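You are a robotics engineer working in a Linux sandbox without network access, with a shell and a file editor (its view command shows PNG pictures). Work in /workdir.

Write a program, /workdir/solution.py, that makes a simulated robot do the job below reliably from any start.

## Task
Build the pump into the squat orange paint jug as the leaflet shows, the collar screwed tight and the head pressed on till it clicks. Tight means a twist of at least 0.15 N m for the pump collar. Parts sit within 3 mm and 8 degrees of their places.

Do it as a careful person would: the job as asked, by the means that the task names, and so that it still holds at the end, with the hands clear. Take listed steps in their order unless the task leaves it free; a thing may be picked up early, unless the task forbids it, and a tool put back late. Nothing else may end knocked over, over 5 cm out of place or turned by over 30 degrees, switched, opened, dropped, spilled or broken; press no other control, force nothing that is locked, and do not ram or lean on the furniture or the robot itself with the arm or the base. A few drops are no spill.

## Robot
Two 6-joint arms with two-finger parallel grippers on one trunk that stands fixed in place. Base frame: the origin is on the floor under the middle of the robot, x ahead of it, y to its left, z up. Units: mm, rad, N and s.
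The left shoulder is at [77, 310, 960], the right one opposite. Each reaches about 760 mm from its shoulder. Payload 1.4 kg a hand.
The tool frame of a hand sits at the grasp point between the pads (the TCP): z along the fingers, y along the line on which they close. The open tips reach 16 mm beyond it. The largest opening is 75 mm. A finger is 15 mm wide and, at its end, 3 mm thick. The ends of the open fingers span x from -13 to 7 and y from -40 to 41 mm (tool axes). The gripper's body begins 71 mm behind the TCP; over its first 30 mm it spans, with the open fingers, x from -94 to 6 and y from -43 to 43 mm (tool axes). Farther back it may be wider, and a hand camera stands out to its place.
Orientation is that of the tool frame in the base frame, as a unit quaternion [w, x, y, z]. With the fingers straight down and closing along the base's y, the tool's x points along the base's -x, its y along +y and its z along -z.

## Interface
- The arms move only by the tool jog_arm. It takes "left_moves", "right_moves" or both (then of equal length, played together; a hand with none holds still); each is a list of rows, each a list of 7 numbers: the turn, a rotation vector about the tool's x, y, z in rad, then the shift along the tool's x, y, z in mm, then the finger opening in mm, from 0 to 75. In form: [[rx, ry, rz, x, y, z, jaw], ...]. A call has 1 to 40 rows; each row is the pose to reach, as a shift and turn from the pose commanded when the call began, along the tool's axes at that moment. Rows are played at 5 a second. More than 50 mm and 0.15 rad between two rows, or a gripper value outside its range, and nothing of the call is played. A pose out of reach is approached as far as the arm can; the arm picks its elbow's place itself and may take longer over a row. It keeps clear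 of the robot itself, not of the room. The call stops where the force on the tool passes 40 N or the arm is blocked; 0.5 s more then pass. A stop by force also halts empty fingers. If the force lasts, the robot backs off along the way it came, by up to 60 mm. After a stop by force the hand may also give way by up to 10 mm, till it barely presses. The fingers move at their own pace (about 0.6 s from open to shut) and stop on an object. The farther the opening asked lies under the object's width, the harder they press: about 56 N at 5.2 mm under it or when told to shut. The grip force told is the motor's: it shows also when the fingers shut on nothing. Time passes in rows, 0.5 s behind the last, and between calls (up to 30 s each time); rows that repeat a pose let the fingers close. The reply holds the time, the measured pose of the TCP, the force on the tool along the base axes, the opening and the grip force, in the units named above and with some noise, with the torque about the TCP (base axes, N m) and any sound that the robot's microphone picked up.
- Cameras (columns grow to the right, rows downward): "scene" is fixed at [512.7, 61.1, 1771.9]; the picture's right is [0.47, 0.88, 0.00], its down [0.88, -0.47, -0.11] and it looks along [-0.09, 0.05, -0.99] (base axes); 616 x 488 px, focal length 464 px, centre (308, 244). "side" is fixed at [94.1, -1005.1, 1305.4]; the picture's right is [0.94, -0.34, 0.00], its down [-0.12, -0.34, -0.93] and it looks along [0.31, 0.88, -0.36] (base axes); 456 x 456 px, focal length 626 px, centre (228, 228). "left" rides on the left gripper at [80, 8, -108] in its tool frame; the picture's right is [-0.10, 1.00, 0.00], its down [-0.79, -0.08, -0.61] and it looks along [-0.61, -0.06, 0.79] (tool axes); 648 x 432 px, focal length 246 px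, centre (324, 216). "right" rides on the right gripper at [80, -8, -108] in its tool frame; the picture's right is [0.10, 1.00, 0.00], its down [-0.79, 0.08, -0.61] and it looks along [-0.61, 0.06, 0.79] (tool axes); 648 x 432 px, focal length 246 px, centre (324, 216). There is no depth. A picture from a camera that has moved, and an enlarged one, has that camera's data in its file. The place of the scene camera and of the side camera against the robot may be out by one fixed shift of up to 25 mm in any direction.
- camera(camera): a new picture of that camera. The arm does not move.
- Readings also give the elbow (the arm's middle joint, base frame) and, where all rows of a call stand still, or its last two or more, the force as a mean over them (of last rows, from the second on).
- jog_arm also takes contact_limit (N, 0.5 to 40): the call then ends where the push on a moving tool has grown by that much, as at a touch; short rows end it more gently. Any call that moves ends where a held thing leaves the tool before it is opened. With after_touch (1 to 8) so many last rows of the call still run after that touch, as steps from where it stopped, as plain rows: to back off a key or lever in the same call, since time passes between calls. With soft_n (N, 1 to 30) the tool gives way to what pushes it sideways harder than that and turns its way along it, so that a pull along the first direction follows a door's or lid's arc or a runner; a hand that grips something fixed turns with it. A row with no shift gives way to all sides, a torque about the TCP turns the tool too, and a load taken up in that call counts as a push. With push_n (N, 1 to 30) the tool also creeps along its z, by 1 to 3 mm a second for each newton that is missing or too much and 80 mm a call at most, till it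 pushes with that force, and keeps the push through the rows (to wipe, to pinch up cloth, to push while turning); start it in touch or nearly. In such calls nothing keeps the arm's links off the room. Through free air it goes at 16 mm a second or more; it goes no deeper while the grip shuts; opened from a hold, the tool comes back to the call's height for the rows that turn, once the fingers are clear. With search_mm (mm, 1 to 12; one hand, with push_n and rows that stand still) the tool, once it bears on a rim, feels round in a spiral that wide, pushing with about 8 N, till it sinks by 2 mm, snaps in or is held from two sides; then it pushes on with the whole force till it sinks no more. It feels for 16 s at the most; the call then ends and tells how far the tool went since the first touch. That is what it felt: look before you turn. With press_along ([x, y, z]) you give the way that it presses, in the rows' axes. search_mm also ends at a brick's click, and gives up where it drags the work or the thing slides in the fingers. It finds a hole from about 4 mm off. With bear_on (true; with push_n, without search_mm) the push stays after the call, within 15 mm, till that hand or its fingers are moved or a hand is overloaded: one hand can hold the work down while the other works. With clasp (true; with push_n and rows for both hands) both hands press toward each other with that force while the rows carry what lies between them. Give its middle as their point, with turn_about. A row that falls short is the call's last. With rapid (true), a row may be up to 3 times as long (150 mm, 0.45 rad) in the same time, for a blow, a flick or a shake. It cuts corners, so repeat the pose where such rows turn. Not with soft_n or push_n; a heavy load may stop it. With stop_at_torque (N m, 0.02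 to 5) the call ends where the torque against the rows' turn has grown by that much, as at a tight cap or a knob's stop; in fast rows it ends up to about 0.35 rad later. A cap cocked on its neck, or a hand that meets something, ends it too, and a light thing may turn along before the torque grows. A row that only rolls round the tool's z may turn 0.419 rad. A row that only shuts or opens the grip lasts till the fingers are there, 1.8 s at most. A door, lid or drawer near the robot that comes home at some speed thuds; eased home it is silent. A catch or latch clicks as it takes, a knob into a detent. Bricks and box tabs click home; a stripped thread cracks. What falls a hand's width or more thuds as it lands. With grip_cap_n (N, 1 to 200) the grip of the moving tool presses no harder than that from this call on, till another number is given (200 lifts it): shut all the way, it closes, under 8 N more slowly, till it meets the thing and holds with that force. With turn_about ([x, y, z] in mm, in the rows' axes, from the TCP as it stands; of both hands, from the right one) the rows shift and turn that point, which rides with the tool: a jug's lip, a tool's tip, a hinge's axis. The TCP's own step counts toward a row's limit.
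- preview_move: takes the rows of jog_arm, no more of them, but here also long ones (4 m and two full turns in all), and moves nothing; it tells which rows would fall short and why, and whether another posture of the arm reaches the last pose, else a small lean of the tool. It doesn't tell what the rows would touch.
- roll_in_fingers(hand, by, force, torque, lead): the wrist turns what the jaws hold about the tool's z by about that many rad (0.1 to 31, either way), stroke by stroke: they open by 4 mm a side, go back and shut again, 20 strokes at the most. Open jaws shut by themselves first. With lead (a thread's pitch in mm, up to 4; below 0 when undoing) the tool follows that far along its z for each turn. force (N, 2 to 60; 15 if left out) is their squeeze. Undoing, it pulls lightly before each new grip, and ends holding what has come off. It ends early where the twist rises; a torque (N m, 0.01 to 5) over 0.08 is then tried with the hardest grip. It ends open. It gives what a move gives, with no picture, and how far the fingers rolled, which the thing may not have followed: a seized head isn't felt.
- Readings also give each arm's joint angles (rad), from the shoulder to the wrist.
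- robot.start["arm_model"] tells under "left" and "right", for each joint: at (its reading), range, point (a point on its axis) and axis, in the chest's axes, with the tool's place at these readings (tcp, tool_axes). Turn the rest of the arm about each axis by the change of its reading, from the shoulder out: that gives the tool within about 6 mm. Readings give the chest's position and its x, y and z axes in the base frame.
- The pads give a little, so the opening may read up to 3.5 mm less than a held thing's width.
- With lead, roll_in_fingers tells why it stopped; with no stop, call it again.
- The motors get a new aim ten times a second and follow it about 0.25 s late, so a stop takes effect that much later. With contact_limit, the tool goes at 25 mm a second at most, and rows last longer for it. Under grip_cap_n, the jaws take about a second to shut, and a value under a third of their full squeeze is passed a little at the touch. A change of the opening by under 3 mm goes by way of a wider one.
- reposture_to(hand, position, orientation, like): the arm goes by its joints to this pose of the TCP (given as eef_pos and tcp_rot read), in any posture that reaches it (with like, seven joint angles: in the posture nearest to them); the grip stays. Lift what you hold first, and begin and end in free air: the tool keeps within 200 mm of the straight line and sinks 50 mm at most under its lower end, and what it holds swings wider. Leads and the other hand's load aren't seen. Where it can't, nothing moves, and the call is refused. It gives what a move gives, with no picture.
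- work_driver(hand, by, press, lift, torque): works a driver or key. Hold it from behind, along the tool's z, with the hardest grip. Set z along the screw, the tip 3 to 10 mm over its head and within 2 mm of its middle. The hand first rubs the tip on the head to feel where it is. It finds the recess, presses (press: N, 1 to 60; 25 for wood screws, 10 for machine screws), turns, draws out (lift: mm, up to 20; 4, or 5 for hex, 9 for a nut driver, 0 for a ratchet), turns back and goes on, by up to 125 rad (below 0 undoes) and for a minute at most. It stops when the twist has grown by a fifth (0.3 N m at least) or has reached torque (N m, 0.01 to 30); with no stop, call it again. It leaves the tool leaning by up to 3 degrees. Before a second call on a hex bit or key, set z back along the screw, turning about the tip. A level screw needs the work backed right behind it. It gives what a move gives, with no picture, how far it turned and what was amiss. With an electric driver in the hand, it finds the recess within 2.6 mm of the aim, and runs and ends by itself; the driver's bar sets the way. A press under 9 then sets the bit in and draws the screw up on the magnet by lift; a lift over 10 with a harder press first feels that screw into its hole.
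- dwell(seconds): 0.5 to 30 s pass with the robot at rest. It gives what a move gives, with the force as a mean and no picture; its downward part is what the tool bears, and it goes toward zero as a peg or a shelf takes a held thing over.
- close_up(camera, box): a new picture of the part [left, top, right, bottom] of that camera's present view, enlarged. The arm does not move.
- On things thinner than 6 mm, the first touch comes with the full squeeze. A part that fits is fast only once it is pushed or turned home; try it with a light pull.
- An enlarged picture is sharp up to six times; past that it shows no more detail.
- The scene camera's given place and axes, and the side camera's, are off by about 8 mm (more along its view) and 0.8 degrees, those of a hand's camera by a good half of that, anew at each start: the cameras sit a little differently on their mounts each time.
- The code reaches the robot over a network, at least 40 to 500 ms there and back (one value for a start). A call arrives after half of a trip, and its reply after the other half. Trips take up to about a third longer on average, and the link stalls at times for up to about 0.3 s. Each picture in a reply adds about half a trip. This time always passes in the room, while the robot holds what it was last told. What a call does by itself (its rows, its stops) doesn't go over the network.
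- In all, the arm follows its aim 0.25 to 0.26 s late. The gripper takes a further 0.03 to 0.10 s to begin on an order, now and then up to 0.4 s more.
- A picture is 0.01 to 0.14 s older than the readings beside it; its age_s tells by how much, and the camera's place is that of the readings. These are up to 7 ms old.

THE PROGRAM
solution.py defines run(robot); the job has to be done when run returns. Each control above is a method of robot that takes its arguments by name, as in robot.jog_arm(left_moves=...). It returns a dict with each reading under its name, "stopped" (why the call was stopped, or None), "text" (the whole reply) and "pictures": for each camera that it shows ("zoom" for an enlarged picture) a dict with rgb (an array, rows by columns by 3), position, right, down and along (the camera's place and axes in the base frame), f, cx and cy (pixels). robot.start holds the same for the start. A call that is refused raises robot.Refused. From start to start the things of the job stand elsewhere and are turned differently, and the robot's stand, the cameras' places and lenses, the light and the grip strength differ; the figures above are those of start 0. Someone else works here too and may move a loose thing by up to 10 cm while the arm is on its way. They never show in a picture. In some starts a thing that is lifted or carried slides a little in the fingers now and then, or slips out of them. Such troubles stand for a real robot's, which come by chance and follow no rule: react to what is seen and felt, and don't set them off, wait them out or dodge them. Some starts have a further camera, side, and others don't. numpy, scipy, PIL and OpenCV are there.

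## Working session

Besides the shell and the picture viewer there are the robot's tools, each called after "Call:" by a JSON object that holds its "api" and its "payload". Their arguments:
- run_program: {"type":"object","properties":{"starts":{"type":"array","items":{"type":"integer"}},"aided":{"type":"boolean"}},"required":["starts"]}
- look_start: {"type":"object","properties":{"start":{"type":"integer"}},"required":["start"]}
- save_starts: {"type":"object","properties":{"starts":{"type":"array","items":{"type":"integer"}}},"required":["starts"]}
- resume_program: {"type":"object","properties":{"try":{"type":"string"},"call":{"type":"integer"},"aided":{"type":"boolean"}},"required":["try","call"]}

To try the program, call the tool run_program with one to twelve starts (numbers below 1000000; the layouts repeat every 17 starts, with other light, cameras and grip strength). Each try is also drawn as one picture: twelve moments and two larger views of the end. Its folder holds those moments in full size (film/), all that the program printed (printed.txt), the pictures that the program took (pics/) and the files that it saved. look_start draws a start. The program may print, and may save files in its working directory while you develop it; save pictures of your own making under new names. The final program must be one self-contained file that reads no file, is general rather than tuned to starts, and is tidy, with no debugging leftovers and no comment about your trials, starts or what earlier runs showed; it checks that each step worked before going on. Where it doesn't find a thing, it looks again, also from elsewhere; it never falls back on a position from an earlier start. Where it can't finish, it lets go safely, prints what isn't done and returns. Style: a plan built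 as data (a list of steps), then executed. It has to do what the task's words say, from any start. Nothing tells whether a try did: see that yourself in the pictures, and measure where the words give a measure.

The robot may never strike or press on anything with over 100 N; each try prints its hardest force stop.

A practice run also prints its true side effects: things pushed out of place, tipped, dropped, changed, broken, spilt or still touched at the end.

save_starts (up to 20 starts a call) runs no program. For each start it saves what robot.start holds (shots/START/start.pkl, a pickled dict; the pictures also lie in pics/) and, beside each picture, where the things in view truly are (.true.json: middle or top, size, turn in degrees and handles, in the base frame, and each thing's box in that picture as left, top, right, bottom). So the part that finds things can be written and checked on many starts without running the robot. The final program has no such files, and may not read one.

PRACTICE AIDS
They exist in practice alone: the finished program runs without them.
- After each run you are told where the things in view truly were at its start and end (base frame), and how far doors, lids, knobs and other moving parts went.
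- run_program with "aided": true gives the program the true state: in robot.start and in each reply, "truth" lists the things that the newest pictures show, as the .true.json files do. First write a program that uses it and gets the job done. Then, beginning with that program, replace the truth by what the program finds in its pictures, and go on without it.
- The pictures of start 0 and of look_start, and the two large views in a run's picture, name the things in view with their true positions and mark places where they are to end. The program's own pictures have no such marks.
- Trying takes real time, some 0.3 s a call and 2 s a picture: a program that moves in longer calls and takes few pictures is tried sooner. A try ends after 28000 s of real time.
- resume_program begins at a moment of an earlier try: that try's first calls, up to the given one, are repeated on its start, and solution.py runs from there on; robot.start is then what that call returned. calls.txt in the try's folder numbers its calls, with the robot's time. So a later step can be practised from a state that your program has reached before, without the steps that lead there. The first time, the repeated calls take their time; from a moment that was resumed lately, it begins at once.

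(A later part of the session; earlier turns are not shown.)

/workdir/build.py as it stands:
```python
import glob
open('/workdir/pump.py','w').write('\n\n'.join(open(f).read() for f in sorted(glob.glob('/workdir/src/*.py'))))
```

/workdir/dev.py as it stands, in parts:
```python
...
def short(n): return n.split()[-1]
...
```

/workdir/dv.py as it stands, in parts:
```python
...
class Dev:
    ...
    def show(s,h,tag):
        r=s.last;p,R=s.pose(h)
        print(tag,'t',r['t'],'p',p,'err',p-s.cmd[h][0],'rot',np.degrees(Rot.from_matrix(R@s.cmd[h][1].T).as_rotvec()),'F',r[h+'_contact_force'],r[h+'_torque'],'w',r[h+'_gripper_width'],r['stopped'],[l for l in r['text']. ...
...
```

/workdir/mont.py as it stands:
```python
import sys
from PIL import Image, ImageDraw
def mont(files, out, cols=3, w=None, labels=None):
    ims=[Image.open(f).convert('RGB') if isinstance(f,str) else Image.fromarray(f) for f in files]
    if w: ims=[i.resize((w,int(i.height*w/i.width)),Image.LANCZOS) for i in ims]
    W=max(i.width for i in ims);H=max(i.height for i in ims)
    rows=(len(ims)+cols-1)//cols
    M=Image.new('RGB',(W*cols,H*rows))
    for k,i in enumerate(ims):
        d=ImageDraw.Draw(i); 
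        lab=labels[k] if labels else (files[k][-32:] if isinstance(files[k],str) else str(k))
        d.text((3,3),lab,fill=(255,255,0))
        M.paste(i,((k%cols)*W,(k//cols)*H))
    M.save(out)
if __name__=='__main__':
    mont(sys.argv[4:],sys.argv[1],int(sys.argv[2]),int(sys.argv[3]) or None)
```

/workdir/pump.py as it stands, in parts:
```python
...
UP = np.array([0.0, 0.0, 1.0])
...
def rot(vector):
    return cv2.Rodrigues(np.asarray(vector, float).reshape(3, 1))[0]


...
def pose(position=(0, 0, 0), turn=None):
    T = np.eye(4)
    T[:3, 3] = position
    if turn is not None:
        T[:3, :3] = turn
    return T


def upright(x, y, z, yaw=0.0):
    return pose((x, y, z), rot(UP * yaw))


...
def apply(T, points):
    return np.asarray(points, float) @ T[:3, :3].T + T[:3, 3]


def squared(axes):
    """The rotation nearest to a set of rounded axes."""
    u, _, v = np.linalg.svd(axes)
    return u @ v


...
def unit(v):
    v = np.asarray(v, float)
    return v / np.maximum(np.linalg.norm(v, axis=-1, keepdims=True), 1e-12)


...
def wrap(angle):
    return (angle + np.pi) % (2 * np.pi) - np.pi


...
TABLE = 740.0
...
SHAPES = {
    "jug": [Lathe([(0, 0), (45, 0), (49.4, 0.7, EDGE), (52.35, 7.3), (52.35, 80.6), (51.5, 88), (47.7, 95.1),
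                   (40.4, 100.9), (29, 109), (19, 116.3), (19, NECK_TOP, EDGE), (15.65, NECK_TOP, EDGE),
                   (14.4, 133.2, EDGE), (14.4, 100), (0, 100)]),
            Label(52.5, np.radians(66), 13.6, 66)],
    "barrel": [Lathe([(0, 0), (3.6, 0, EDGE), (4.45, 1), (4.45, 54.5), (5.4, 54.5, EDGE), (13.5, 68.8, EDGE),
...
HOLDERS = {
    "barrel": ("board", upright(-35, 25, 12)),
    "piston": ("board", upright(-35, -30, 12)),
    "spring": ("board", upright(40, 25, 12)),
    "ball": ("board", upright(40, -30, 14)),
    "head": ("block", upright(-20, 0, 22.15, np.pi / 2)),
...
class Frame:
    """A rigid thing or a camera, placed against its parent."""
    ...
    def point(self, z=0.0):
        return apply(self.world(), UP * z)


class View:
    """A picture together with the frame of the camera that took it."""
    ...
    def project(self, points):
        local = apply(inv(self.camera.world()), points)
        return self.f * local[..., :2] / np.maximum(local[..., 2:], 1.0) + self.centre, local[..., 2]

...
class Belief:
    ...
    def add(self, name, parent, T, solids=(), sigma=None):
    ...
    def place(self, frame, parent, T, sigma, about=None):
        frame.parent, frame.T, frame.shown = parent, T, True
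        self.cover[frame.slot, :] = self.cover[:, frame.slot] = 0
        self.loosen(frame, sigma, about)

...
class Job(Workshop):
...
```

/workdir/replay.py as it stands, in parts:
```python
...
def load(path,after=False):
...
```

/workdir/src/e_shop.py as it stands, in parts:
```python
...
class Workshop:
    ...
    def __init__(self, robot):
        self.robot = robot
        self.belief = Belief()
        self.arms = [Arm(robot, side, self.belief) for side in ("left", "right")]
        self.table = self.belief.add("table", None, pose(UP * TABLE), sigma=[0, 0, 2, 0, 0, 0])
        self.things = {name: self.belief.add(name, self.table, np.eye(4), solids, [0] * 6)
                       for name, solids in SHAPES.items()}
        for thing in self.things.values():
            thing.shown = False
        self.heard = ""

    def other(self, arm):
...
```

View /workdir/v/m.png

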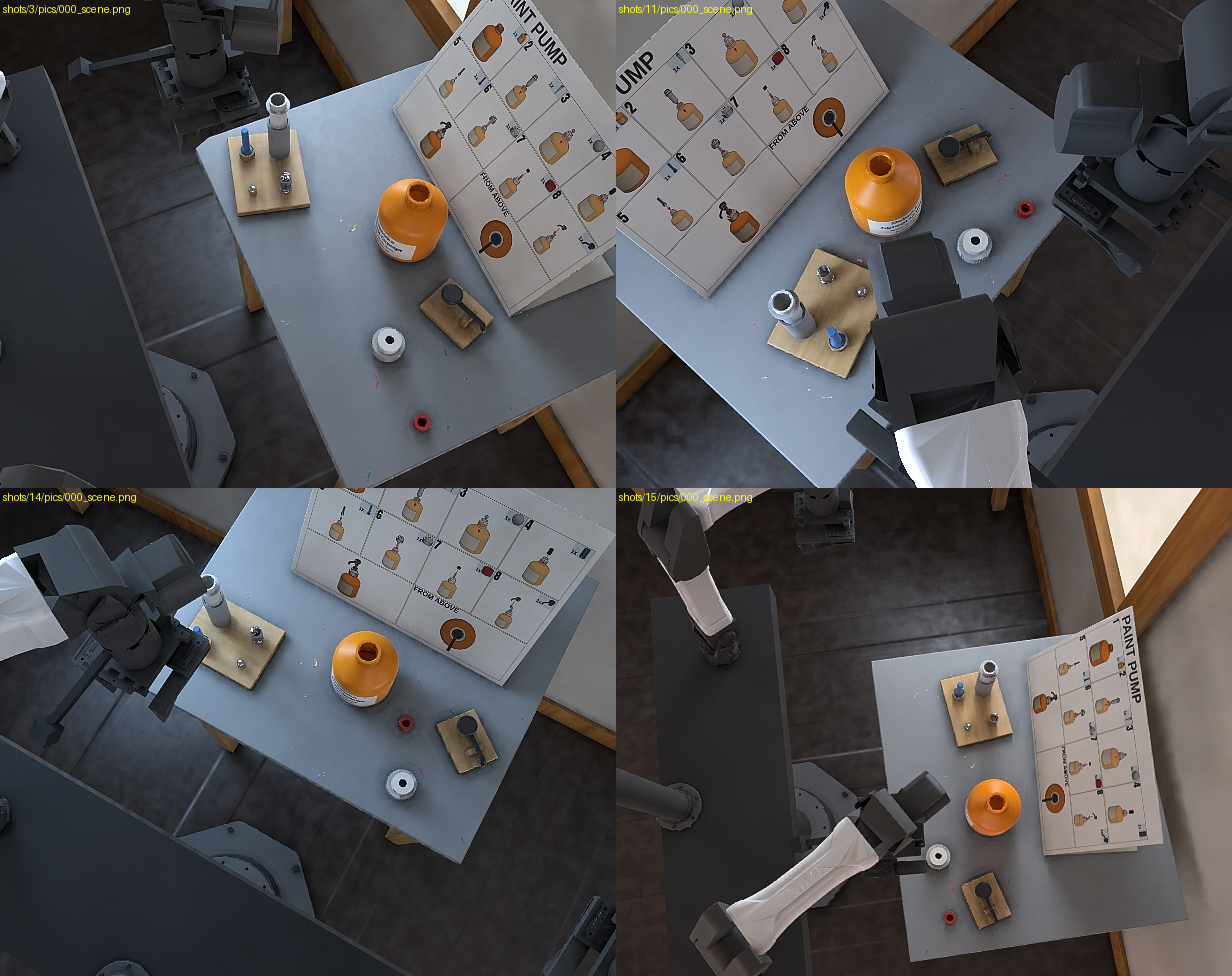

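```bash
cd /workdir && cat > t11.py <<'EOF'
from replay import *
import json
np.set_printoptions(precision=2,suppress=True,linewidth=170)
def truth(n,cam='scene'): return {short(t['name']):t for t in json.load(open('shots/%d/pics/000_%s.true.json'%(n,cam)))['things']}
def start(n): return pickle.load(open('shots/%d/start.pkl'%n,'rb'))
if __name__=='__main__':
  acc={}
  for n in range(37):
    p=start(n)['pictures']['scene']; T=truth(n)
    cam=Frame('scene',None,pose(p['position'],squared(np.c_[p['right'],p['down'],p['along']]))); v=View(cam,p)
    sh=np.median([ (np.array(T[k]['box'][:2])+T[k]['box'][2:])/2-.5-v.project(np.array(T[k]['centre']))[0] for k in ('ring','collar','ball','spring','piston') if k in T],0)
    def col(P):
        px=(v.project(P)[0]+sh).astype(np.float32); return np.median(cv2.remap(v.rgb,px[None,:,0],px[None,:,1],cv2.INTER_LINEAR)[0],0)
    g=np.array([(x,y,740) for x in range(420,620,10) for y in range(-250,150,10)],float); tab=col(g)
    a=np.linspace(0,6.28,24); c=np.c_[np.cos(a),np.sin(a),0*a]
    out={'table':tab}
    for k,r,z in(('jug',35,95),('collar',12,32),('ring',9,13),('head',6,28),('piston',2,40),('board',45,12),('block',30,12),('barrel',4,115),('ball',2,7),('spring',6,20)):
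        if k in T: out[k]=col(np.r_[T[k]['centre'][:2],T[k]['foot_top_z'][0]+z]+r*c)
    for k,x in out.items():
        w=x/tab; acc.setdefault(k,[]).append(np.r_[w.mean() if k!='table' else x.mean(),(w[0]-w[1])/w.sum(),(w[1]-w[2])/w.sum()] if k!='table' else np.r_[x.mean(),(x[0]-x[1])/x.sum(),(x[1]-x[2])/x.sum()])
    if n<20: print(n,p['f'].__round__(),np.round(p['position']),sh.round(),tab,list(start(n)['pictures']))
  for k,x in acc.items():
    x=np.array(x); print(k,len(x),*[np.percentile(x[:,i],[0,10,50,90,100]) for i in range(3)])
EOF
python3 t11.py
```

```text
0 464 [ 513.   61. 1772.] [ 1. -3.] [109.02 115.7  124.04] ['scene', 'right', 'left', 'side']
1 535 [ 530.    8. 1854.] [2. 8.] [121.4  126.   133.53] ['scene', 'right', 'left', 'side']
2 670 [ 508.   54. 2054.] [5. 4.] [ 96.66 101.93 105.44] ['scene', 'right', 'left', 'side']
3 670 [ 229. -393. 1716.] [-17.  -8.] [114.19 122.05 132.66] ['scene', 'right', 'left', 'side']
4 670 [ 892.  103. 1992.] [-5. -2.] [119.24 127.38 138.94] ['scene', 'right', 'left', 'side']
5 549 [ 551.   26. 1665.] [7. 3.] [91.49 88.56 86.47] ['scene', 'right', 'left', 'side']
6 666 [ 237. -358. 1702.] [-12.   4.] [ 97.06 103.83 114.07] ['scene', 'right', 'left', 'side']
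7 670 [ 139.  167. 1801.] [ 1. -8.] [115.19 125.18 130.61] ['scene', 'right', 'left', 'side']
8 559 [ 614.   83. 1656.] [-4. -7.] [109.46 110.01 106.6 ] ['scene', 'right', 'left', 'side']
9 643 [ 613.   54. 1775.] [17.  0.] [110.71 109.25 103.55] ['scene', 'right', 'left', 'side']
10 618 [ 587.  154. 1769.] [-2.  2.] [101.06 103.41 105.03] ['scene', 'right', 'left', 'side']
11 649 [ 260.  170. 1650.] [10. -4.] [94.51 94.14 86.49] ['scene', 'right', 'left', 'side']
12 648 [ 190. -243. 1720.] [-5. -1.] [126.08 126.16 132.55] ['scene', 'right', 'left', 'side']
13 624 [ 666.   19. 1667.] [-13.   3.] [107.5  118.02 124.58] ['scene', 'right', 'left', 'side']
14 582 [ 236. -141. 1732.] [ 1. -3.] [101.99 110.78 118.61] ['scene', 'right', 'left', 'side']
15 651 [ 395. -219. 2088.] [-1. -2.] [112.43 103.56  96.64] ['scene', 'right', 'left', 'side']
16 469 [ 228. -191. 1706.] [ 0. -3.] [105.8  103.56 107.07] ['scene', 'right', 'left', 'side']
17 491 [ 516. -147. 1698.] [4. 3.] [108.75 120.64 134.53] ['scene', 'right', 'left', 'side']
18 651 [ 171.  240. 1735.] [ 4. -2.] [108.45 108.63 115.92] ['scene', 'right', 'left', 'side']
19 670 [ 427. -189. 1752.] [ 6. -5.] [ 99.04 103.94 110.01] ['scene', 'right', 'left', 'side']
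table 37 [ 87.18  93.56 110.46 128.37 140.46] [-0.03 -0.02 -0.01  0.01  0.03] [-0.04 -0.03 -0.01  0.01  0.03]
jug 37 [0.82 0.87 1.02 1.09 1.13] [0.18 0.2  0.23 0.26 0.28] [0.21 0.22 0.24 0.26 0.27]
collar 37 [1.39 1.58 1.75 1.87 2.03] [-0.02 -0.02 -0.    0.01  0.01] [-0.05 -0.03 -0.01  0.01  0.01]
ring 37 [0.43 0.5  0.63 0.71 0.77] [0.06 0.13 0.29 0.38 0.4 ] [-0.03 -0.03 -0.01  0.01  0.01]
head 37 [0.3  0.34 0.46 0.66 1.  ] [0.02 0.04 0.06 0.08 0.11] [-0.02  0.01  0.05  0.08  0.09]
piston 37 [0.6  0.68 0.81 1.01 1.31] [-0.14 -0.11 -0.08 -0.04 -0.03] [-0.18 -0.17 -0.13 -0.1  -0.07]
board 30 [0.93 1.   1.08 1.22 1.3 ] [0.02 0.03 0.05 0.06 0.07] [0.01 0.02 0.05 0.08 0.1 ]
block 27 [0.53 0.69 0.8  0.91 0.92] [0.03 0.06 0.08 0.09 0.11] [0.02 0.06 0.08 0.1  0.11]
barrel 37 [0.25 0.35 0.77 1.28 1.54] [-0.03 -0.02 -0.    0.01  0.04] [-0.06 -0.04 -0.01  0.01  0.02]
ball 37 [0.66 0.84 0.93 1.1  1.17] [-0.01 -0.    0.02  0.04  0.05] [-0.04 -0.01  0.01  0.03  0.04]
spring 37 [0.44 0.48 0.69 0.82 0.88] [-0.01  0.    0.03  0.06  0.07] [-0.01  0.    0.02  0.05  0.1 ]
```

```bash
cd /workdir && cat > t12.py <<'EOF'
from t11 import *
for n in range(0,37):
    s=start(n); T=truth(n)
    print(n,np.round(s['left_eef_pos']),np.round(s['right_eef_pos']),np.round(s['chest position']),'|',*['%s%s'%(k[:4],np.round(T[k]['centre'][:2]).astype(int).tolist()) for k in('jug','barrel','collar','ring','head')],T['jug']['yaw'],T['head']['yaw'])
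print(np.array(s['arm_model']['right']['range']))
EOF
python3 t12.py
```

```text
0 [ 266.  456. 1000.] [ 306. -135. 1002.] [  0.   0. 960.] | jug[612, -81] barr[500, 181] coll[442, -209] ring[508, -175] head[530, -267] -88.0 -4.0
1 [ 264.  458. 1000.] [ 260. -467. 1001.] [ -0.   0. 960.] | jug[604, -36] barr[486, 133] coll[521, -177] ring[491, -247] head[612, -182] -94.0 9.0
2 [ 305.  132. 1003.] [ 301. -142. 1002.] [  0.   0. 960.] | jug[601, -59] barr[483, 197] coll[460, -72] ring[445, -314] head[505, -241] -59.0 -6.0
3 [ 306.  130. 1003.] [ 268. -452. 1021.] [  0.  -0. 960.] | jug[601, -25] barr[474, 198] coll[488, -181] ring[479, -302] head[609, -184] -86.0 18.0
4 [ 307.  130. 1004.] [ 255.  -98. 1002.] [  0.   0. 960.] | jug[595, -62] barr[581, 141] coll[372, -30] ring[301, -88] head[405, -137] -150.0 -28.0
5 [ 307.  129. 1004.] [ 289. -168. 1003.] [ -0.   0. 960.] | jug[555, -93] barr[507, 103] coll[437, -189] ring[427, -298] head[570, -241] -116.0 -18.0
6 [ 292.  158. 1003.] [ 270. -450. 1024.] [  0.  -0. 960.] | jug[599, -41] barr[482, 173] coll[465, -59] ring[394, -185] head[577, -189] -85.0 -2.0
7 [ 260.  461. 1000.] [ 264. -465. 1020.] [  0.   0. 960.] | jug[556, -31] barr[542, 193] coll[476, -218] ring[455, -281] head[569, -271] -69.0 5.0
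8 [ 302.  141. 1003.] [ 301. -152. 1006.] [  0.  -0. 960.] | jug[538, -79] barr[578, 125] coll[405, -188] ring[389, -267] head[521, -277] -73.0 6.0
9 [ 260.  466. 1001.] [ 310. -124. 1002.] [ -0.  -0. 960.] | jug[555, -52] barr[532, 157] coll[432, -140] ring[440, -313] head[580, -219] -105.0 -15.0
10 [ 253.  474. 1001.] [ 309. -123. 1003.] [  0.  -0. 960.] | jug[530, -43] barr[557, 209] coll[410, -108] ring[475, -275] head[555, -235] -74.0 -17.0
11 [ 245.  120. 1032.] [ 242. -133. 1036.] [ -0.  -0. 960.] | jug[555, -72] barr[520, 140] coll[414, -104] ring[393, -197] head[519, -212] -98.0 -25.0
12 [ 303.  136. 1003.] [ 261. -468. 1002.] [  0.   0. 960.] | jug[567, -79] barr[486, 187] coll[434, -174] ring[487, -311] head[573, -231] -56.0 14.0
13 [ 281.  182. 1002.] [ 304. -138. 1003.] [  0.   0. 960.] | jug[575, -28] barr[498, 205] coll[452, -71] ring[381, -277] head[526, -218] -98.0 -34.0
14 [ 301.  144. 1003.] [ 260. -462. 1002.] [ -0.   0. 960.] | jug[542, -64] barr[516, 200] coll[410, -207] ring[505, -167] head[524, -274] -104.0 -38.0
15 [ 264.  458. 1001.] [ 309. -124. 1003.] [ -0.  -0. 960.] | jug[549, -79] barr[576, 180] coll[429, -157] ring[434, -278] head[512, -261] -124.0 15.0
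16 [ 300.  144. 1003.] [ 258. -464. 1023.] [  0.   0. 960.] | jug[560, -56] barr[560, 160] coll[406, -193] ring[552, -155] head[571, -256] -100.0 -12.0
17 [ 299.  148. 1003.] [ 290. -163. 1002.] [ -0.  -0. 960.] | jug[612, -81] barr[500, 181] coll[442, -209] ring[508, -175] head[530, -267] -88.0 -4.0
18 [ 264.  458. 1000.] [ 299. -146. 1002.] [  0.  -0. 960.] | jug[604, -36] barr[486, 133] coll[521, -177] ring[491, -247] head[612, -182] -94.0 9.0
19 [ 300.  142. 1003.] [ 268. -454. 1001.] [  0.   0. 960.] | jug[601, -59] barr[483, 197] coll[460, -72] ring[445, -314] head[505, -240] -59.0 -6.0
20 [ 253.  470. 1022.] [ 299. -142. 1004.] [  0.   0. 960.] | jug[601, -25] barr[474, 198] coll[488, -181] ring[479, -302] head[609, -184] -86.0 18.0
21 [ 307.  130. 1003.] [ 311. -121. 1003.] [ -0.   0. 960.] | jug[595, -62] barr[581, 141] coll[372, -30] ring[301, -88] head[405, -137] -150.0 -28.0
22 [ 264.   70. 1004.] [ 306. -131. 1003.] [ -0.   0. 960.] | jug[555, -93] barr[507, 103] coll[437, -189] ring[427, -298] head[570, -241] -116.0 -18.0
23 [ 302.  144. 1003.] [ 270. -450. 1000.] [ -0.   0. 960.] | jug[599, -41] barr[482, 173] coll[465, -59] ring[394, -185] head[577, -188] -85.0 -2.0
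24 [ 260.  461. 1000.] [ 263. -464. 1001.] [ -0.  -0. 960.] | jug[556, -31] barr[542, 193] coll[476, -218] ring[455, -281] head[569, -271] -69.0 5.0
25 [ 270.  452. 1001.] [ 294. -155. 1002.] [ -0.   0. 960.] | jug[538, -79] barr[578, 125] coll[405, -188] ring[389, -267] head[521, -277] -73.0 6.0
26 [ 298.  147. 1003.] [ 265. -461. 1001.] [ -0.  -0. 960.] | jug[555, -52] barr[532, 157] coll[432, -140] ring[440, -313] head[580, -219] -105.0 -15.0
27 [ 253.  474. 1001.] [ 270. -450. 1000.] [  0.  -0. 960.] | jug[530, -43] barr[557, 209] coll[410, -108] ring[475, -275] head[555, -235] -74.0 -17.0
28 [ 266.  455. 1001.] [ 308. -127. 1003.] [  0.   0. 960.] | jug[555, -72] barr[520, 140] coll[414, -104] ring[393, -197] head[519, -212] -98.0 -25.0
29 [ 264.  458. 1025.] [ 258. -464. 1000.] [  0.  -0. 960.] | jug[567, -79] barr[486, 187] coll[434, -174] ring[487, -311] head[573, -231] -56.0 14.0
30 [ 251.  476. 1001.] [ 272. -448. 1001.] [  0.  -0. 960.] | jug[575, -28] barr[498, 205] coll[452, -71] ring[381, -277] head[526, -218] -98.0 -34.0
31 [ 262.  460. 1001.] [ 304. -129. 1003.] [  0.   0. 960.] | jug[542, -64] barr[516, 200] coll[410, -207] ring[505, -167] head[524, -274] -104.0 -38.0
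32 [ 264.  458. 1001.] [ 312. -120. 1003.] [ -0.  -0. 960.] | jug[549, -79] barr[576, 180] coll[429, -157] ring[434, -278] head[512, -261] -124.0 15.0
33 [ 264.  458. 1001.] [ 305. -138. 1003.] [  0.   0. 960.] | jug[560, -56] barr[560, 160] coll[406, -193] ring[552, -155] head[571, -256] -100.0 -12.0
34 [ 266.  456. 1000.] [ 309. -128. 1003.] [ -0.  -0. 960.] | jug[612, -81] barr[500, 181] coll[442, -209] ring[508, -175] head[530, -267] -88.0 -4.0
35 [ 304.  136. 1003.] [ 260. -467. 1001.] [  0.   0. 960.] | jug[604, -36] barr[486, 133] coll[521, -177] ring[491, -247] head[612, -182] -94.0 9.0
36 [ 302.  138. 1003.] [ 268. -454. 1000.] [ -0.  -0. 960.] | jug[601, -59] barr[483, 197] coll[460, -72] ring[445, -314] head[505, -240] -59.0 -6.0
[[-2.58  3.02]
 [-1.54  2.06]
 [ 0.    0.  ]
 [ 0.03  3.05]
 [-1.54  1.54]
 [ 0.03  3.11]
 [-2.06  2.06]]
```

```bash
cd /workdir && cat > src/f_find.py <<'EOF'
# ---------------------------------------------------------------- finding things by their colours

# Log brightness, red less green and green less blue, all against the table's colour; then how far each may stray.
TONES = {
    "table": ((-0.05, 0, 0), (0.35, 0.03, 0.03)),
    "orange": ((0, 0.23, 0.24), (0.6, 0.08, 0.08)),
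    "wood": ((0, 0.085, 0.105), (0.45, 0.035, 0.04)),
    "red": ((-0.45, 0.32, -0.01), (0.6, 0.14, 0.05)),
    "blue": ((-0.2, -0.11, -0.16), (0.6, 0.07, 0.08)),
    "white": ((0.55, 0, -0.01), (0.28, 0.03, 0.035)),
    "black": ((-1.2, 0.02, 0.02), (0.55, 0.09, 0.09)),
}


def circle(radius, z, count=8):
    a = np.arange(count) * 2 * np.pi / count
    return np.c_[radius * np.cos(a), radius * np.sin(a), 0 * a + z]


def frame_of(half_x, half_y, z):
    corners = np.array([(1, 1, 1), (-1, 1, 1), (-1, -1, 1), (1, -1, 1)]) * (half_x, half_y, z)
    return np.concatenate([np.linspace(corners[k - 1], corners[k], 4, endpoint=False) for k in range(4)])


# Points on and round each thing, and the tone that they show.
MARKS = {
    "jug": [("orange", np.r_[circle(44, 90, 12), circle(28, 110)]), ("table", circle(72, 30, 12))],
    "collar": [("white", circle(12.5, 32)), ("black", circle(1.5, 31, 3)), ("table", circle(34, 8))],
    "ring": [("red", circle(9, 12)), ("table", circle(19, 4))],
    "board": [("wood", frame_of(67, 52, 12)), ("table", frame_of(86, 71, 0)),
              ("table", np.linspace((-35, 25, 15), (-35, 25, 60), 4))],
    "block": [("wood", frame_of(38, 28, 12)), ("table", frame_of(55, 45, 0))],
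    "piston": [("blue", np.linspace((0, 0, 25), (0, 0, 65), 4))],
    "head": [("black", circle(8, 27, 6)), ("black", np.linspace((0, -22, 20), (0, -55, 20), 4))],
}

CELL = 3.0
PLAN_GRID = np.stack(np.meshgrid(np.arange(150, 850, CELL), np.arange(-560, 480, CELL), indexing="ij"), -1)


class Tones:
    """How well each place over the table shows each tone in a view."""

    def __init__(self, view, level):
        self.view, self.level, self.plans = view, level, {}
        colours = self.sample(view.smooth, 0)[90:160, 90:250].reshape(-1, 3)
        colours = colours[(np.ptp(colours, axis=1) < 0.3 * colours.max(1)) & (colours.max(1) > 45)]
        relative = (view.smooth + 2) / (np.median(colours, axis=0) if len(colours) > 50 else np.full(3, 110))
        total = relative.sum(2, keepdims=True)
        self.features = np.concatenate([np.log(total / 3), -np.diff(relative, axis=2) / total], 2)
        self.maps = {}

    def map(self, tone):
        if tone not in self.maps:
            usual, spread = TONES[tone]
            self.maps[tone] = np.exp(-0.5 * (((self.features - usual) / spread) ** 2).sum(2)).astype(np.float32)
        return self.maps[tone]

    def sample(self, image, z):
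        pixels, depth = self.view.project(np.dstack([PLAN_GRID, np.full(PLAN_GRID.shape[:2], self.level + z)]))
        pixels = np.where(depth[..., None] > 30, pixels, -9).astype(np.float32)
        return cv2.remap(image, pixels[..., 0], pixels[..., 1], cv2.INTER_LINEAR)

    def at(self, tone, point):
        """The tone at a point that is given against a place on the table, for every such place."""
        key = (tone, 4 * round(point[2] / 4))
        if key not in self.plans:
            self.plans[key] = np.pad(self.sample(self.map(tone), key[1]), 60)
        i, j = np.rint(point[:2] / CELL).astype(int) + 60
        return self.plans[key][i:i + PLAN_GRID.shape[0], j:j + PLAN_GRID.shape[1]]

    def places(self, marks, yaws):
        """The few best poses on the table for the marks, with their scores."""
        best = np.zeros(PLAN_GRID.shape[:2], np.float32)
        best_yaw = np.zeros_like(best)
        for yaw in yaws:
            score = 1.0
            for tone, points in marks:
                score = score * (0.03 + sum(self.at(tone, p) for p in points @ rot(UP * yaw).T) / len(points))
            best_yaw[score > best] = yaw
            best = np.maximum(best, score)
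        found = []
        for _ in range(3):
            cell = np.unravel_index(best.argmax(), best.shape)
            found.append((best[cell] ** (1 / len(marks)), upright(*PLAN_GRID[cell], 0, best_yaw[cell])))
            best[np.linalg.norm(PLAN_GRID - PLAN_GRID[cell], axis=2) < 30] = 0
        return found

    def label_votes(self, jug, yaws):
        """For each turn of the jug, how well its label would explain which of its wall is not orange."""
        out = circle(1, 0, 120)
        points = jug.point()[None, None] + 52 * out + np.array([19, 30, 50, 61])[:, None, None] * UP
        pixels, depth = self.view.project(points)
        facing = (unit(self.view.camera.point() - points) * out).sum(-1)
        pixels = pixels.astype(np.float32)
        orange, pale = (cv2.remap(image, pixels[..., 0], pixels[..., 1], cv2.INTER_LINEAR)
                        for image in (self.map("orange"), self.map("white") + self.map("table")))
        votes = ((pale.clip(0, 1) - orange) * (facing - 0.15).clip(0) * (depth > 30)).sum(0)
        bearings = np.arctan2(out[:, 1], out[:, 0])
        covered = np.abs(wrap(bearings - yaws[:, None] + np.pi / 2)) < SHAPES["jug"][1].half_angle
        return covered @ votes
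EOF
python3 - <<'EOF'
import re
p='/workdir/src/e_shop.py'; s=open(p).read()
s=s.replace('''        self.heard = ""
''','''        seen = robot.start["pictures"]["scene"]
        axes = squared(np.transpose([seen["right"], seen["down"], seen["along"]]))
        self.scene = self.belief.add("scene", None, pose(seen["position"], axes), sigma=[14, 14, 16, 0.7, 0.7, 0.7])
        self.heard = ""
''',1)
open(p,'w').write(s)
EOF
python3 build.py
cat > t13.py <<'EOF'
from t11 import *
class D:
    Refused=Exception
    def __init__(s,n): s.start=start(n)
for n in range(37):
    J=Job(D(n)); T=truth(n); v=View(J.scene,J.robot.start['pictures']['scene']); t0=time.process_time(); tn=Tones(v,TABLE); out=[]
    for name,kids in(('jug',[]),('collar',[]),('ring',[]),('board',['piston']),('block',['head'])):
        marks=MARKS[name]+[(t,apply(HOLDERS[k][1],p)) for k in kids for t,p in MARKS[k]]
        f=tn.places(marks,np.radians(np.arange(0,360,7.5)) if kids else [0])
        key=name if not kids else kids[0]; P=f[0][1]@(HOLDERS[key][1] if kids else np.eye(4))
        e=P[:2,3]-T[key]['centre'][:2]
        if name=='jug': e0=e
        out.append('%s %.2f/%.2f e%3.0f'%(name[:3],f[0][0],f[1][0],np.linalg.norm(e-e0) if name!='jug' else np.linalg.norm(e)))
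    print(n,' | '.join(out),'%.1fs'%(time.process_time()-t0))
EOF
python3 t13.py
```

```text
0 jug 0.72/0.55 e  3 | col 0.77/0.52 e  1 | rin 0.81/0.36 e  4 | boa 0.74/0.54 e  5 | blo 0.83/0.56 e 29 1.0s
1 jug 0.74/0.55 e 16 | col 0.71/0.49 e  5 | rin 0.79/0.39 e  1 | boa 0.75/0.60 e  6 | blo 0.77/0.54 e 25 1.0s
2 jug 0.79/0.56 e  9 | col 0.85/0.48 e  6 | rin 0.74/0.35 e  7 | boa 0.77/0.50 e  4 | blo 0.86/0.55 e 28 0.8s
3 jug 0.58/0.51 e 25 | col 0.79/0.60 e 18 | rin 0.73/0.37 e 16 | boa 0.55/0.53 e 15 | blo 0.69/0.58 e 34 0.7s
4 jug 0.71/0.56 e 17 | col 0.74/0.56 e  7 | rin 0.70/0.43 e  5 | boa 0.65/0.46 e 16 | blo 0.82/0.50 e 26 0.7s
5 jug 0.77/0.52 e 13 | col 0.84/0.55 e  4 | rin 0.79/0.43 e 11 | boa 0.72/0.55 e  3 | blo 0.83/0.54 e 14 0.7s
6 jug 0.53/0.52 e 23 | col 0.82/0.53 e  6 | rin 0.86/0.38 e  4 | boa 0.56/0.47 e  2 | blo 0.71/0.60 e 21 0.6s
7 jug 0.62/0.55 e 15 | col 0.79/0.47 e  1 | rin 0.63/0.31 e  5 | boa 0.71/0.48 e  5 | blo 0.77/0.50 e 23 0.6s
8 jug 0.78/0.59 e 12 | col 0.83/0.48 e  7 | rin 0.67/0.38 e  8 | boa 0.70/0.57 e 12 | blo 0.81/0.57 e 23 0.6s
9 jug 0.80/0.55 e 26 | col 0.88/0.53 e  9 | rin 0.81/0.37 e 10 | boa 0.68/0.48 e  6 | blo 0.86/0.54 e 18 0.7s
10 jug 0.80/0.60 e  2 | col 0.79/0.53 e  8 | rin 0.73/0.41 e  2 | boa 0.72/0.50 e 16 | blo 0.88/0.56 e 23 0.8s
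11 jug 0.64/0.52 e 14 | col 0.85/0.49 e  9 | rin 0.73/0.38 e 11 | boa 0.65/0.49 e  2 | blo 0.74/0.48 e 15 0.6s
12 jug 0.64/0.56 e 11 | col 0.79/0.60 e 11 | rin 0.69/0.36 e  8 | boa 0.62/0.51 e  8 | blo 0.72/0.53 e 17 0.6s
13 jug 0.77/0.53 e 21 | col 0.83/0.51 e  8 | rin 0.78/0.34 e 13 | boa 0.73/0.55 e  3 | blo 0.84/0.63 e 13 0.7s
14 jug 0.68/0.54 e 16 | col 0.76/0.49 e 14 | rin 0.42/0.39 e 11 | boa 0.50/0.37 e 12 | blo 0.79/0.62 e 17 0.7s
15 jug 0.81/0.57 e  1 | col 0.83/0.56 e  7 | rin 0.88/0.37 e  6 | boa 0.60/0.47 e  5 | blo 0.83/0.59 e 30 0.7s
16 jug 0.67/0.57 e  3 | col 0.81/0.54 e  5 | rin 0.48/0.40 e272 | boa 0.56/0.39 e  6 | blo 0.83/0.62 e 32 0.6s
17 jug 0.70/0.49 e 14 | col 0.81/0.53 e  5 | rin 0.83/0.39 e  2 | boa 0.59/0.52 e 11 | blo 0.82/0.62 e 27 0.8s
18 jug 0.61/0.56 e  7 | col 0.73/0.57 e 19 | rin 0.47/0.34 e 24 | boa 0.76/0.60 e 11 | blo 0.63/0.55 e 10 0.9s
19 jug 0.74/0.54 e 18 | col 0.81/0.61 e 12 | rin 0.77/0.37 e 15 | boa 0.62/0.47 e 11 | blo 0.84/0.61 e 19 0.9s
20 jug 0.63/0.45 e 11 | col 0.84/0.52 e  9 | rin 0.80/0.34 e  4 | boa 0.53/0.51 e  7 | blo 0.78/0.57 e 32 0.9s
21 jug 0.68/0.54 e 13 | col 0.80/0.60 e  4 | rin 0.81/0.46 e  6 | boa 0.69/0.51 e  8 | blo 0.76/0.57 e 29 0.9s
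22 jug 0.79/0.51 e 13 | col 0.85/0.55 e  6 | rin 0.84/0.38 e  1 | boa 0.63/0.49 e  5 | blo 0.82/0.62 e 24 0.9s
23 jug 0.55/0.53 e 24 | col 0.81/0.60 e  1 | rin 0.78/0.34 e  5 | boa 0.56/0.50 e  4 | blo 0.68/0.57 e 18 0.6s
24 jug 0.69/0.52 e  8 | col 0.74/0.53 e  1 | rin 0.71/0.45 e  1 | boa 0.64/0.44 e 10 | blo 0.83/0.52 e 27 0.6s
25 jug 0.78/0.59 e 13 | col 0.82/0.49 e  4 | rin 0.76/0.38 e  1 | boa 0.69/0.56 e  6 | blo 0.84/0.59 e 26 0.6s
26 jug 0.70/0.54 e  6 | col 0.80/0.56 e  6 | rin 0.79/0.46 e 12 | boa 0.52/0.46 e  5 | blo 0.80/0.61 e 14 0.6s
27 jug 0.69/0.60 e 18 | col 0.82/0.59 e  3 | rin 0.77/0.48 e  5 | boa 0.62/0.47 e  6 | blo 0.83/0.62 e 25 0.6s
28 jug 0.74/0.51 e  8 | col 0.81/0.53 e  6 | rin 0.79/0.36 e  9 | boa 0.77/0.59 e 10 | blo 0.81/0.55 e 15 0.6s
29 jug 0.74/0.58 e 35 | col 0.81/0.50 e  2 | rin 0.58/0.38 e  5 | boa 0.76/0.52 e  9 | blo 0.75/0.53 e 19 0.6s
30 jug 0.65/0.55 e 17 | col 0.79/0.51 e  8 | rin 0.71/0.34 e  4 | boa 0.73/0.55 e 10 | blo 0.80/0.56 e 28 0.6s
31 jug 0.80/0.55 e  6 | col 0.82/0.50 e  6 | rin 0.50/0.42 e  4 | boa 0.62/0.49 e  5 | blo 0.84/0.58 e 30 0.6s
32 jug 0.81/0.54 e 21 | col 0.80/0.50 e  7 | rin 0.74/0.38 e  5 | boa 0.73/0.55 e  1 | blo 0.81/0.58 e 17 0.7s
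33 jug 0.64/0.60 e 16 | col 0.82/0.57 e  6 | rin 0.44/0.40 e281 | boa 0.73/0.55 e  4 | blo 0.81/0.49 e 16 0.7s
34 jug 0.75/0.62 e 15 | col 0.79/0.50 e  5 | rin 0.72/0.32 e  1 | boa 0.69/0.52 e 14 | blo 0.81/0.56 e 26 0.8s
35 jug 0.58/0.54 e  2 | col 0.74/0.59 e  6 | rin 0.73/0.36 e 11 | boa 0.67/0.51 e  8 | blo 0.69/0.57 e 31 0.7s
36 jug 0.62/0.60 e  9 | col 0.82/0.51 e  5 | rin 0.81/0.33 e  7 | boa 0.65/0.46 e  1 | blo 0.80/0.63 e 33 0.7s
```

```bash
cd /workdir && tail -30 runs/023_start2/dev.log | cut -c1-260; cat runs/023_start2/printed.txt | tail -20; sed -n 1,60p runs/023_start2/solution.py
```

```text
SAVED ring at call 312
===== head right lean 54.99999999999999 spin 19.99999999999999 grip yaw 100.0
  #313 drive r 28 asked [ -83.8 -164.  -123.3] err [-0.2  0.4 -2.1] F [-1.1  0.9  0. ] w 63.2 q3 1.2
p022 #314 right f245 1.5s dtool [ 2.  -0.3 -1.2] jug:99/0.94 collar:12/0.91 head:153/0.94 board:141/0.96 block:90/0.97 rightF:69/0.98
  #315 drive r 7 asked [ -2.1  -0.1 -25.4] err [-0.8 -0.3  0.6] F [-0.1  0.5  1.8] w 46.8 q3 1.2
  #315 settle r True calls 1 from [ 1.9 -0.  25.3] left [-0.7 -0.3  0.6] tol 2 2.5
p023 #316 right f683 1.6s dtool [-0.3 -0.1 -0. ] jug:121/0.69 collar:7/0.89 head:401/0.72 board:234/0.95 block:117/0.93 rightF:117/0.90
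  #317 drive r 5 asked [  1.1   0.4 -14.9] err [-0.7  0.3  0.9] F [-1.2  0.   1.3] w 46.8 q3 1.2
  #317 settle r True calls 1 from [-1.1 -0.4 14.9] left [-0.8  0.3  0.9] tol 1.5 2.5
p024 #318 right f879 1.7s dtool [ 0.4 -1.  -0. ] jug:98/0.72 head:499/0.77 board:112/0.96 block:70/0.90 rightF:149/0.83
  #322 settle r True calls 4 from [-0.4 -0.6  5.8] left [ 0.6  0.2 -0.3] tol 1.0 1.0
  #324 drive r 10 asked [-0.  0. 40.] err [ 0.5 -0.5 -2.3] F [ 0.2 -0.6 -2.1] w 31.1 q3 1.2
p025 #325 right f768 1.7s dtool [0.  0.6 0. ] jug:163/0.89 collar:58/0.99 head:386/0.79 board:128/0.90 rightF:134/0.96
STATE head world [ 506.4 -216.7  799.8] in jug [181.3  34.2  59.6] tilt 0.3 truth [505.0, -241.0, 813.0] 1 [799.0, 828.0] -6.0 jug [599.0, -54.0, 807.0] -130.0
  #326 drive l 24 asked [-201.4  339.9  -13. ] err [0.4 2.8 0.7] F [1.8 0.4 1.5] w 75.2 q3 2.1
  #328 drive r 42 asked [ 83.1 169.6 157.1] err [-0.6  0.2  1.3] F [4.4 2.1 0.2] w 31.1 q3 1.1
  #329 drive l 22 asked [ 204.4 -286.2   30.2] err [ 0.2 -1.1  0.7] F [-3.5  1.2 -1.7] w 75.2 q3 1.0
p026 #330 left f245 1.4s dtool [ 1.4  1.4 -0.1] jug:72/0.96 piston:22/0.89 collar:55/0.83 ring:22/0.90 head:39/0.96 block:52/0.94 leftF:64/0.91 rightF:10/1.00
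p027 #331 right f245 1.4s dtool [-1.8  3.3  1.4] piston:41/0.96 collar:95/0.94 ring:47/0.98 head:120/0.91 rightF:65/0.98
p028 #332 left f1473 1.5s dtool [-0.3 -0.1 -0.4] piston:96/0.94 ring:34/0.94 head:242/0.91 rightF:60/0.98
STATE head world [595.7 -59.1 955.2] in jug [  3.3   0.5 215.1] tilt 1.6 truth [573.0, -48.0, 969.0] 2 [954.0, 984.0] -110.0 jug [599.0, -54.0, 807.0] -130.0
  #333 drive r 6 asked [  1.8   2.3 -15.2] err [-0.  -0.1  3.1] F [3.4 1.7 0.3] w 31.1 q3 1.1
  #340 settle r False calls 8 from [-2.2 -2.8 15.1] left [-1.   0.  -2.5] tol 0.36 2.5
p029 #341 left f1473 2.7s dtool [-0.2 -0.5 -0.2] piston:70/0.97 collar:136/0.96 ring:113/0.94 head:230/0.92 rightF:60/0.99
p030 #342 right f1033 1.6s dtool [ 0.5 -0.9 -0.2] piston:146/0.93 ring:11/0.98 head:501/0.75 rightF:76/0.92
  #347 settle r True calls 5 from [-0.6  0.3 -2.3] left [0.2 0.2 1.8] tol 0.36 2.5
p031 #348 left f1473 1.5s dtool [ 0.  0. -0.] piston:97/0.94 collar:135/0.95 ring:113/0.95 head:232/0.91 rightF:51/0.99
p032 #349 right f1026 1.4s dtool [ 0.4 -1.  -0.3] piston:151/0.93 ring:14/0.93 head:384/0.71 rightF:55/0.90
STATE head world [598.1 -56.3 941.8] in jug [ -0.4   0.5 201.8] tilt 0.5 truth [575.0, -45.0, 956.0] 1 [941.0, 970.0] -111.0 jug [599.0, -54.0, 807.0] -130.0
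SAVED head at call 349
saved ring call 312
saved head call 349
import sys; sys.path.insert(0,'/workdir')
from dev import *
def run(robot):
    J=Dev.load('022_start2/state_s5.pkl',robot); L,R=J.arms; jug=J.things['jug']
    jug.T=jug.T@upright(0,0,0,np.radians(-74)); J.belief.loosen(jug,[1,1,0,0,0,3])
    J.belief.loosen(J.things['piston'],[.5,.5,.5,1,1,0]); J.belief.loosen(J.things['collar'],[.3,.3,0,0,0,0])
    J.slide(R,pose(-R.tool.world()[:3,2]*60)@R.tool.world()); J.look(R)
    name='ring'
    P=PARTS[name]; arm,grip,spin=J.choose_grip(P); th=J.things[name]; o=J.other(arm)
    log('=====',name,arm.side,'lean',np.degrees(np.arccos(-grip[2,2])),'spin',np.degrees(spin))
    J.pick(P,arm,grip); J.state(name)
    J.bring(P,arm,spin); J.state(name)
    J.line_up(P,arm,spin,0,0.6)
    J.state(name)
    for d in (15,P.depth):
        J.slide(arm,J.over(P,arm,-d,spin),4); J.belief.loosen(th,[.7,.7,.7,1,1,0]); J.look(o,jug.point(175),40); J.look(arm,jug.point(175),40); J.state(name); J.state('piston')
    J.let_go(P,arm); J.slide(arm,raised(arm.tool.world(),50)); J.look(o,jug.point(175),45); J.look(arm,jug.point(175),45); J.state(name)
    J.save(name)
    name='head'
    P=PARTS[name]; arm,grip,spin=J.choose_grip(P); th=J.things[name]; o=J.other(arm)
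    log('=====',name,arm.side,'lean',np.degrees(np.arccos(-grip[2,2])),'spin',np.degrees(spin),'grip yaw',np.degrees(np.arctan2(grip[1,2],grip[0,2])))
    J.pick(P,arm,grip); J.state(name)
    J.bring(P,arm,spin); J.state(name)
    J.line_up(P,arm,spin,0,0.6)
    J.state(name); J.spin=spin
    J.save(name)
```

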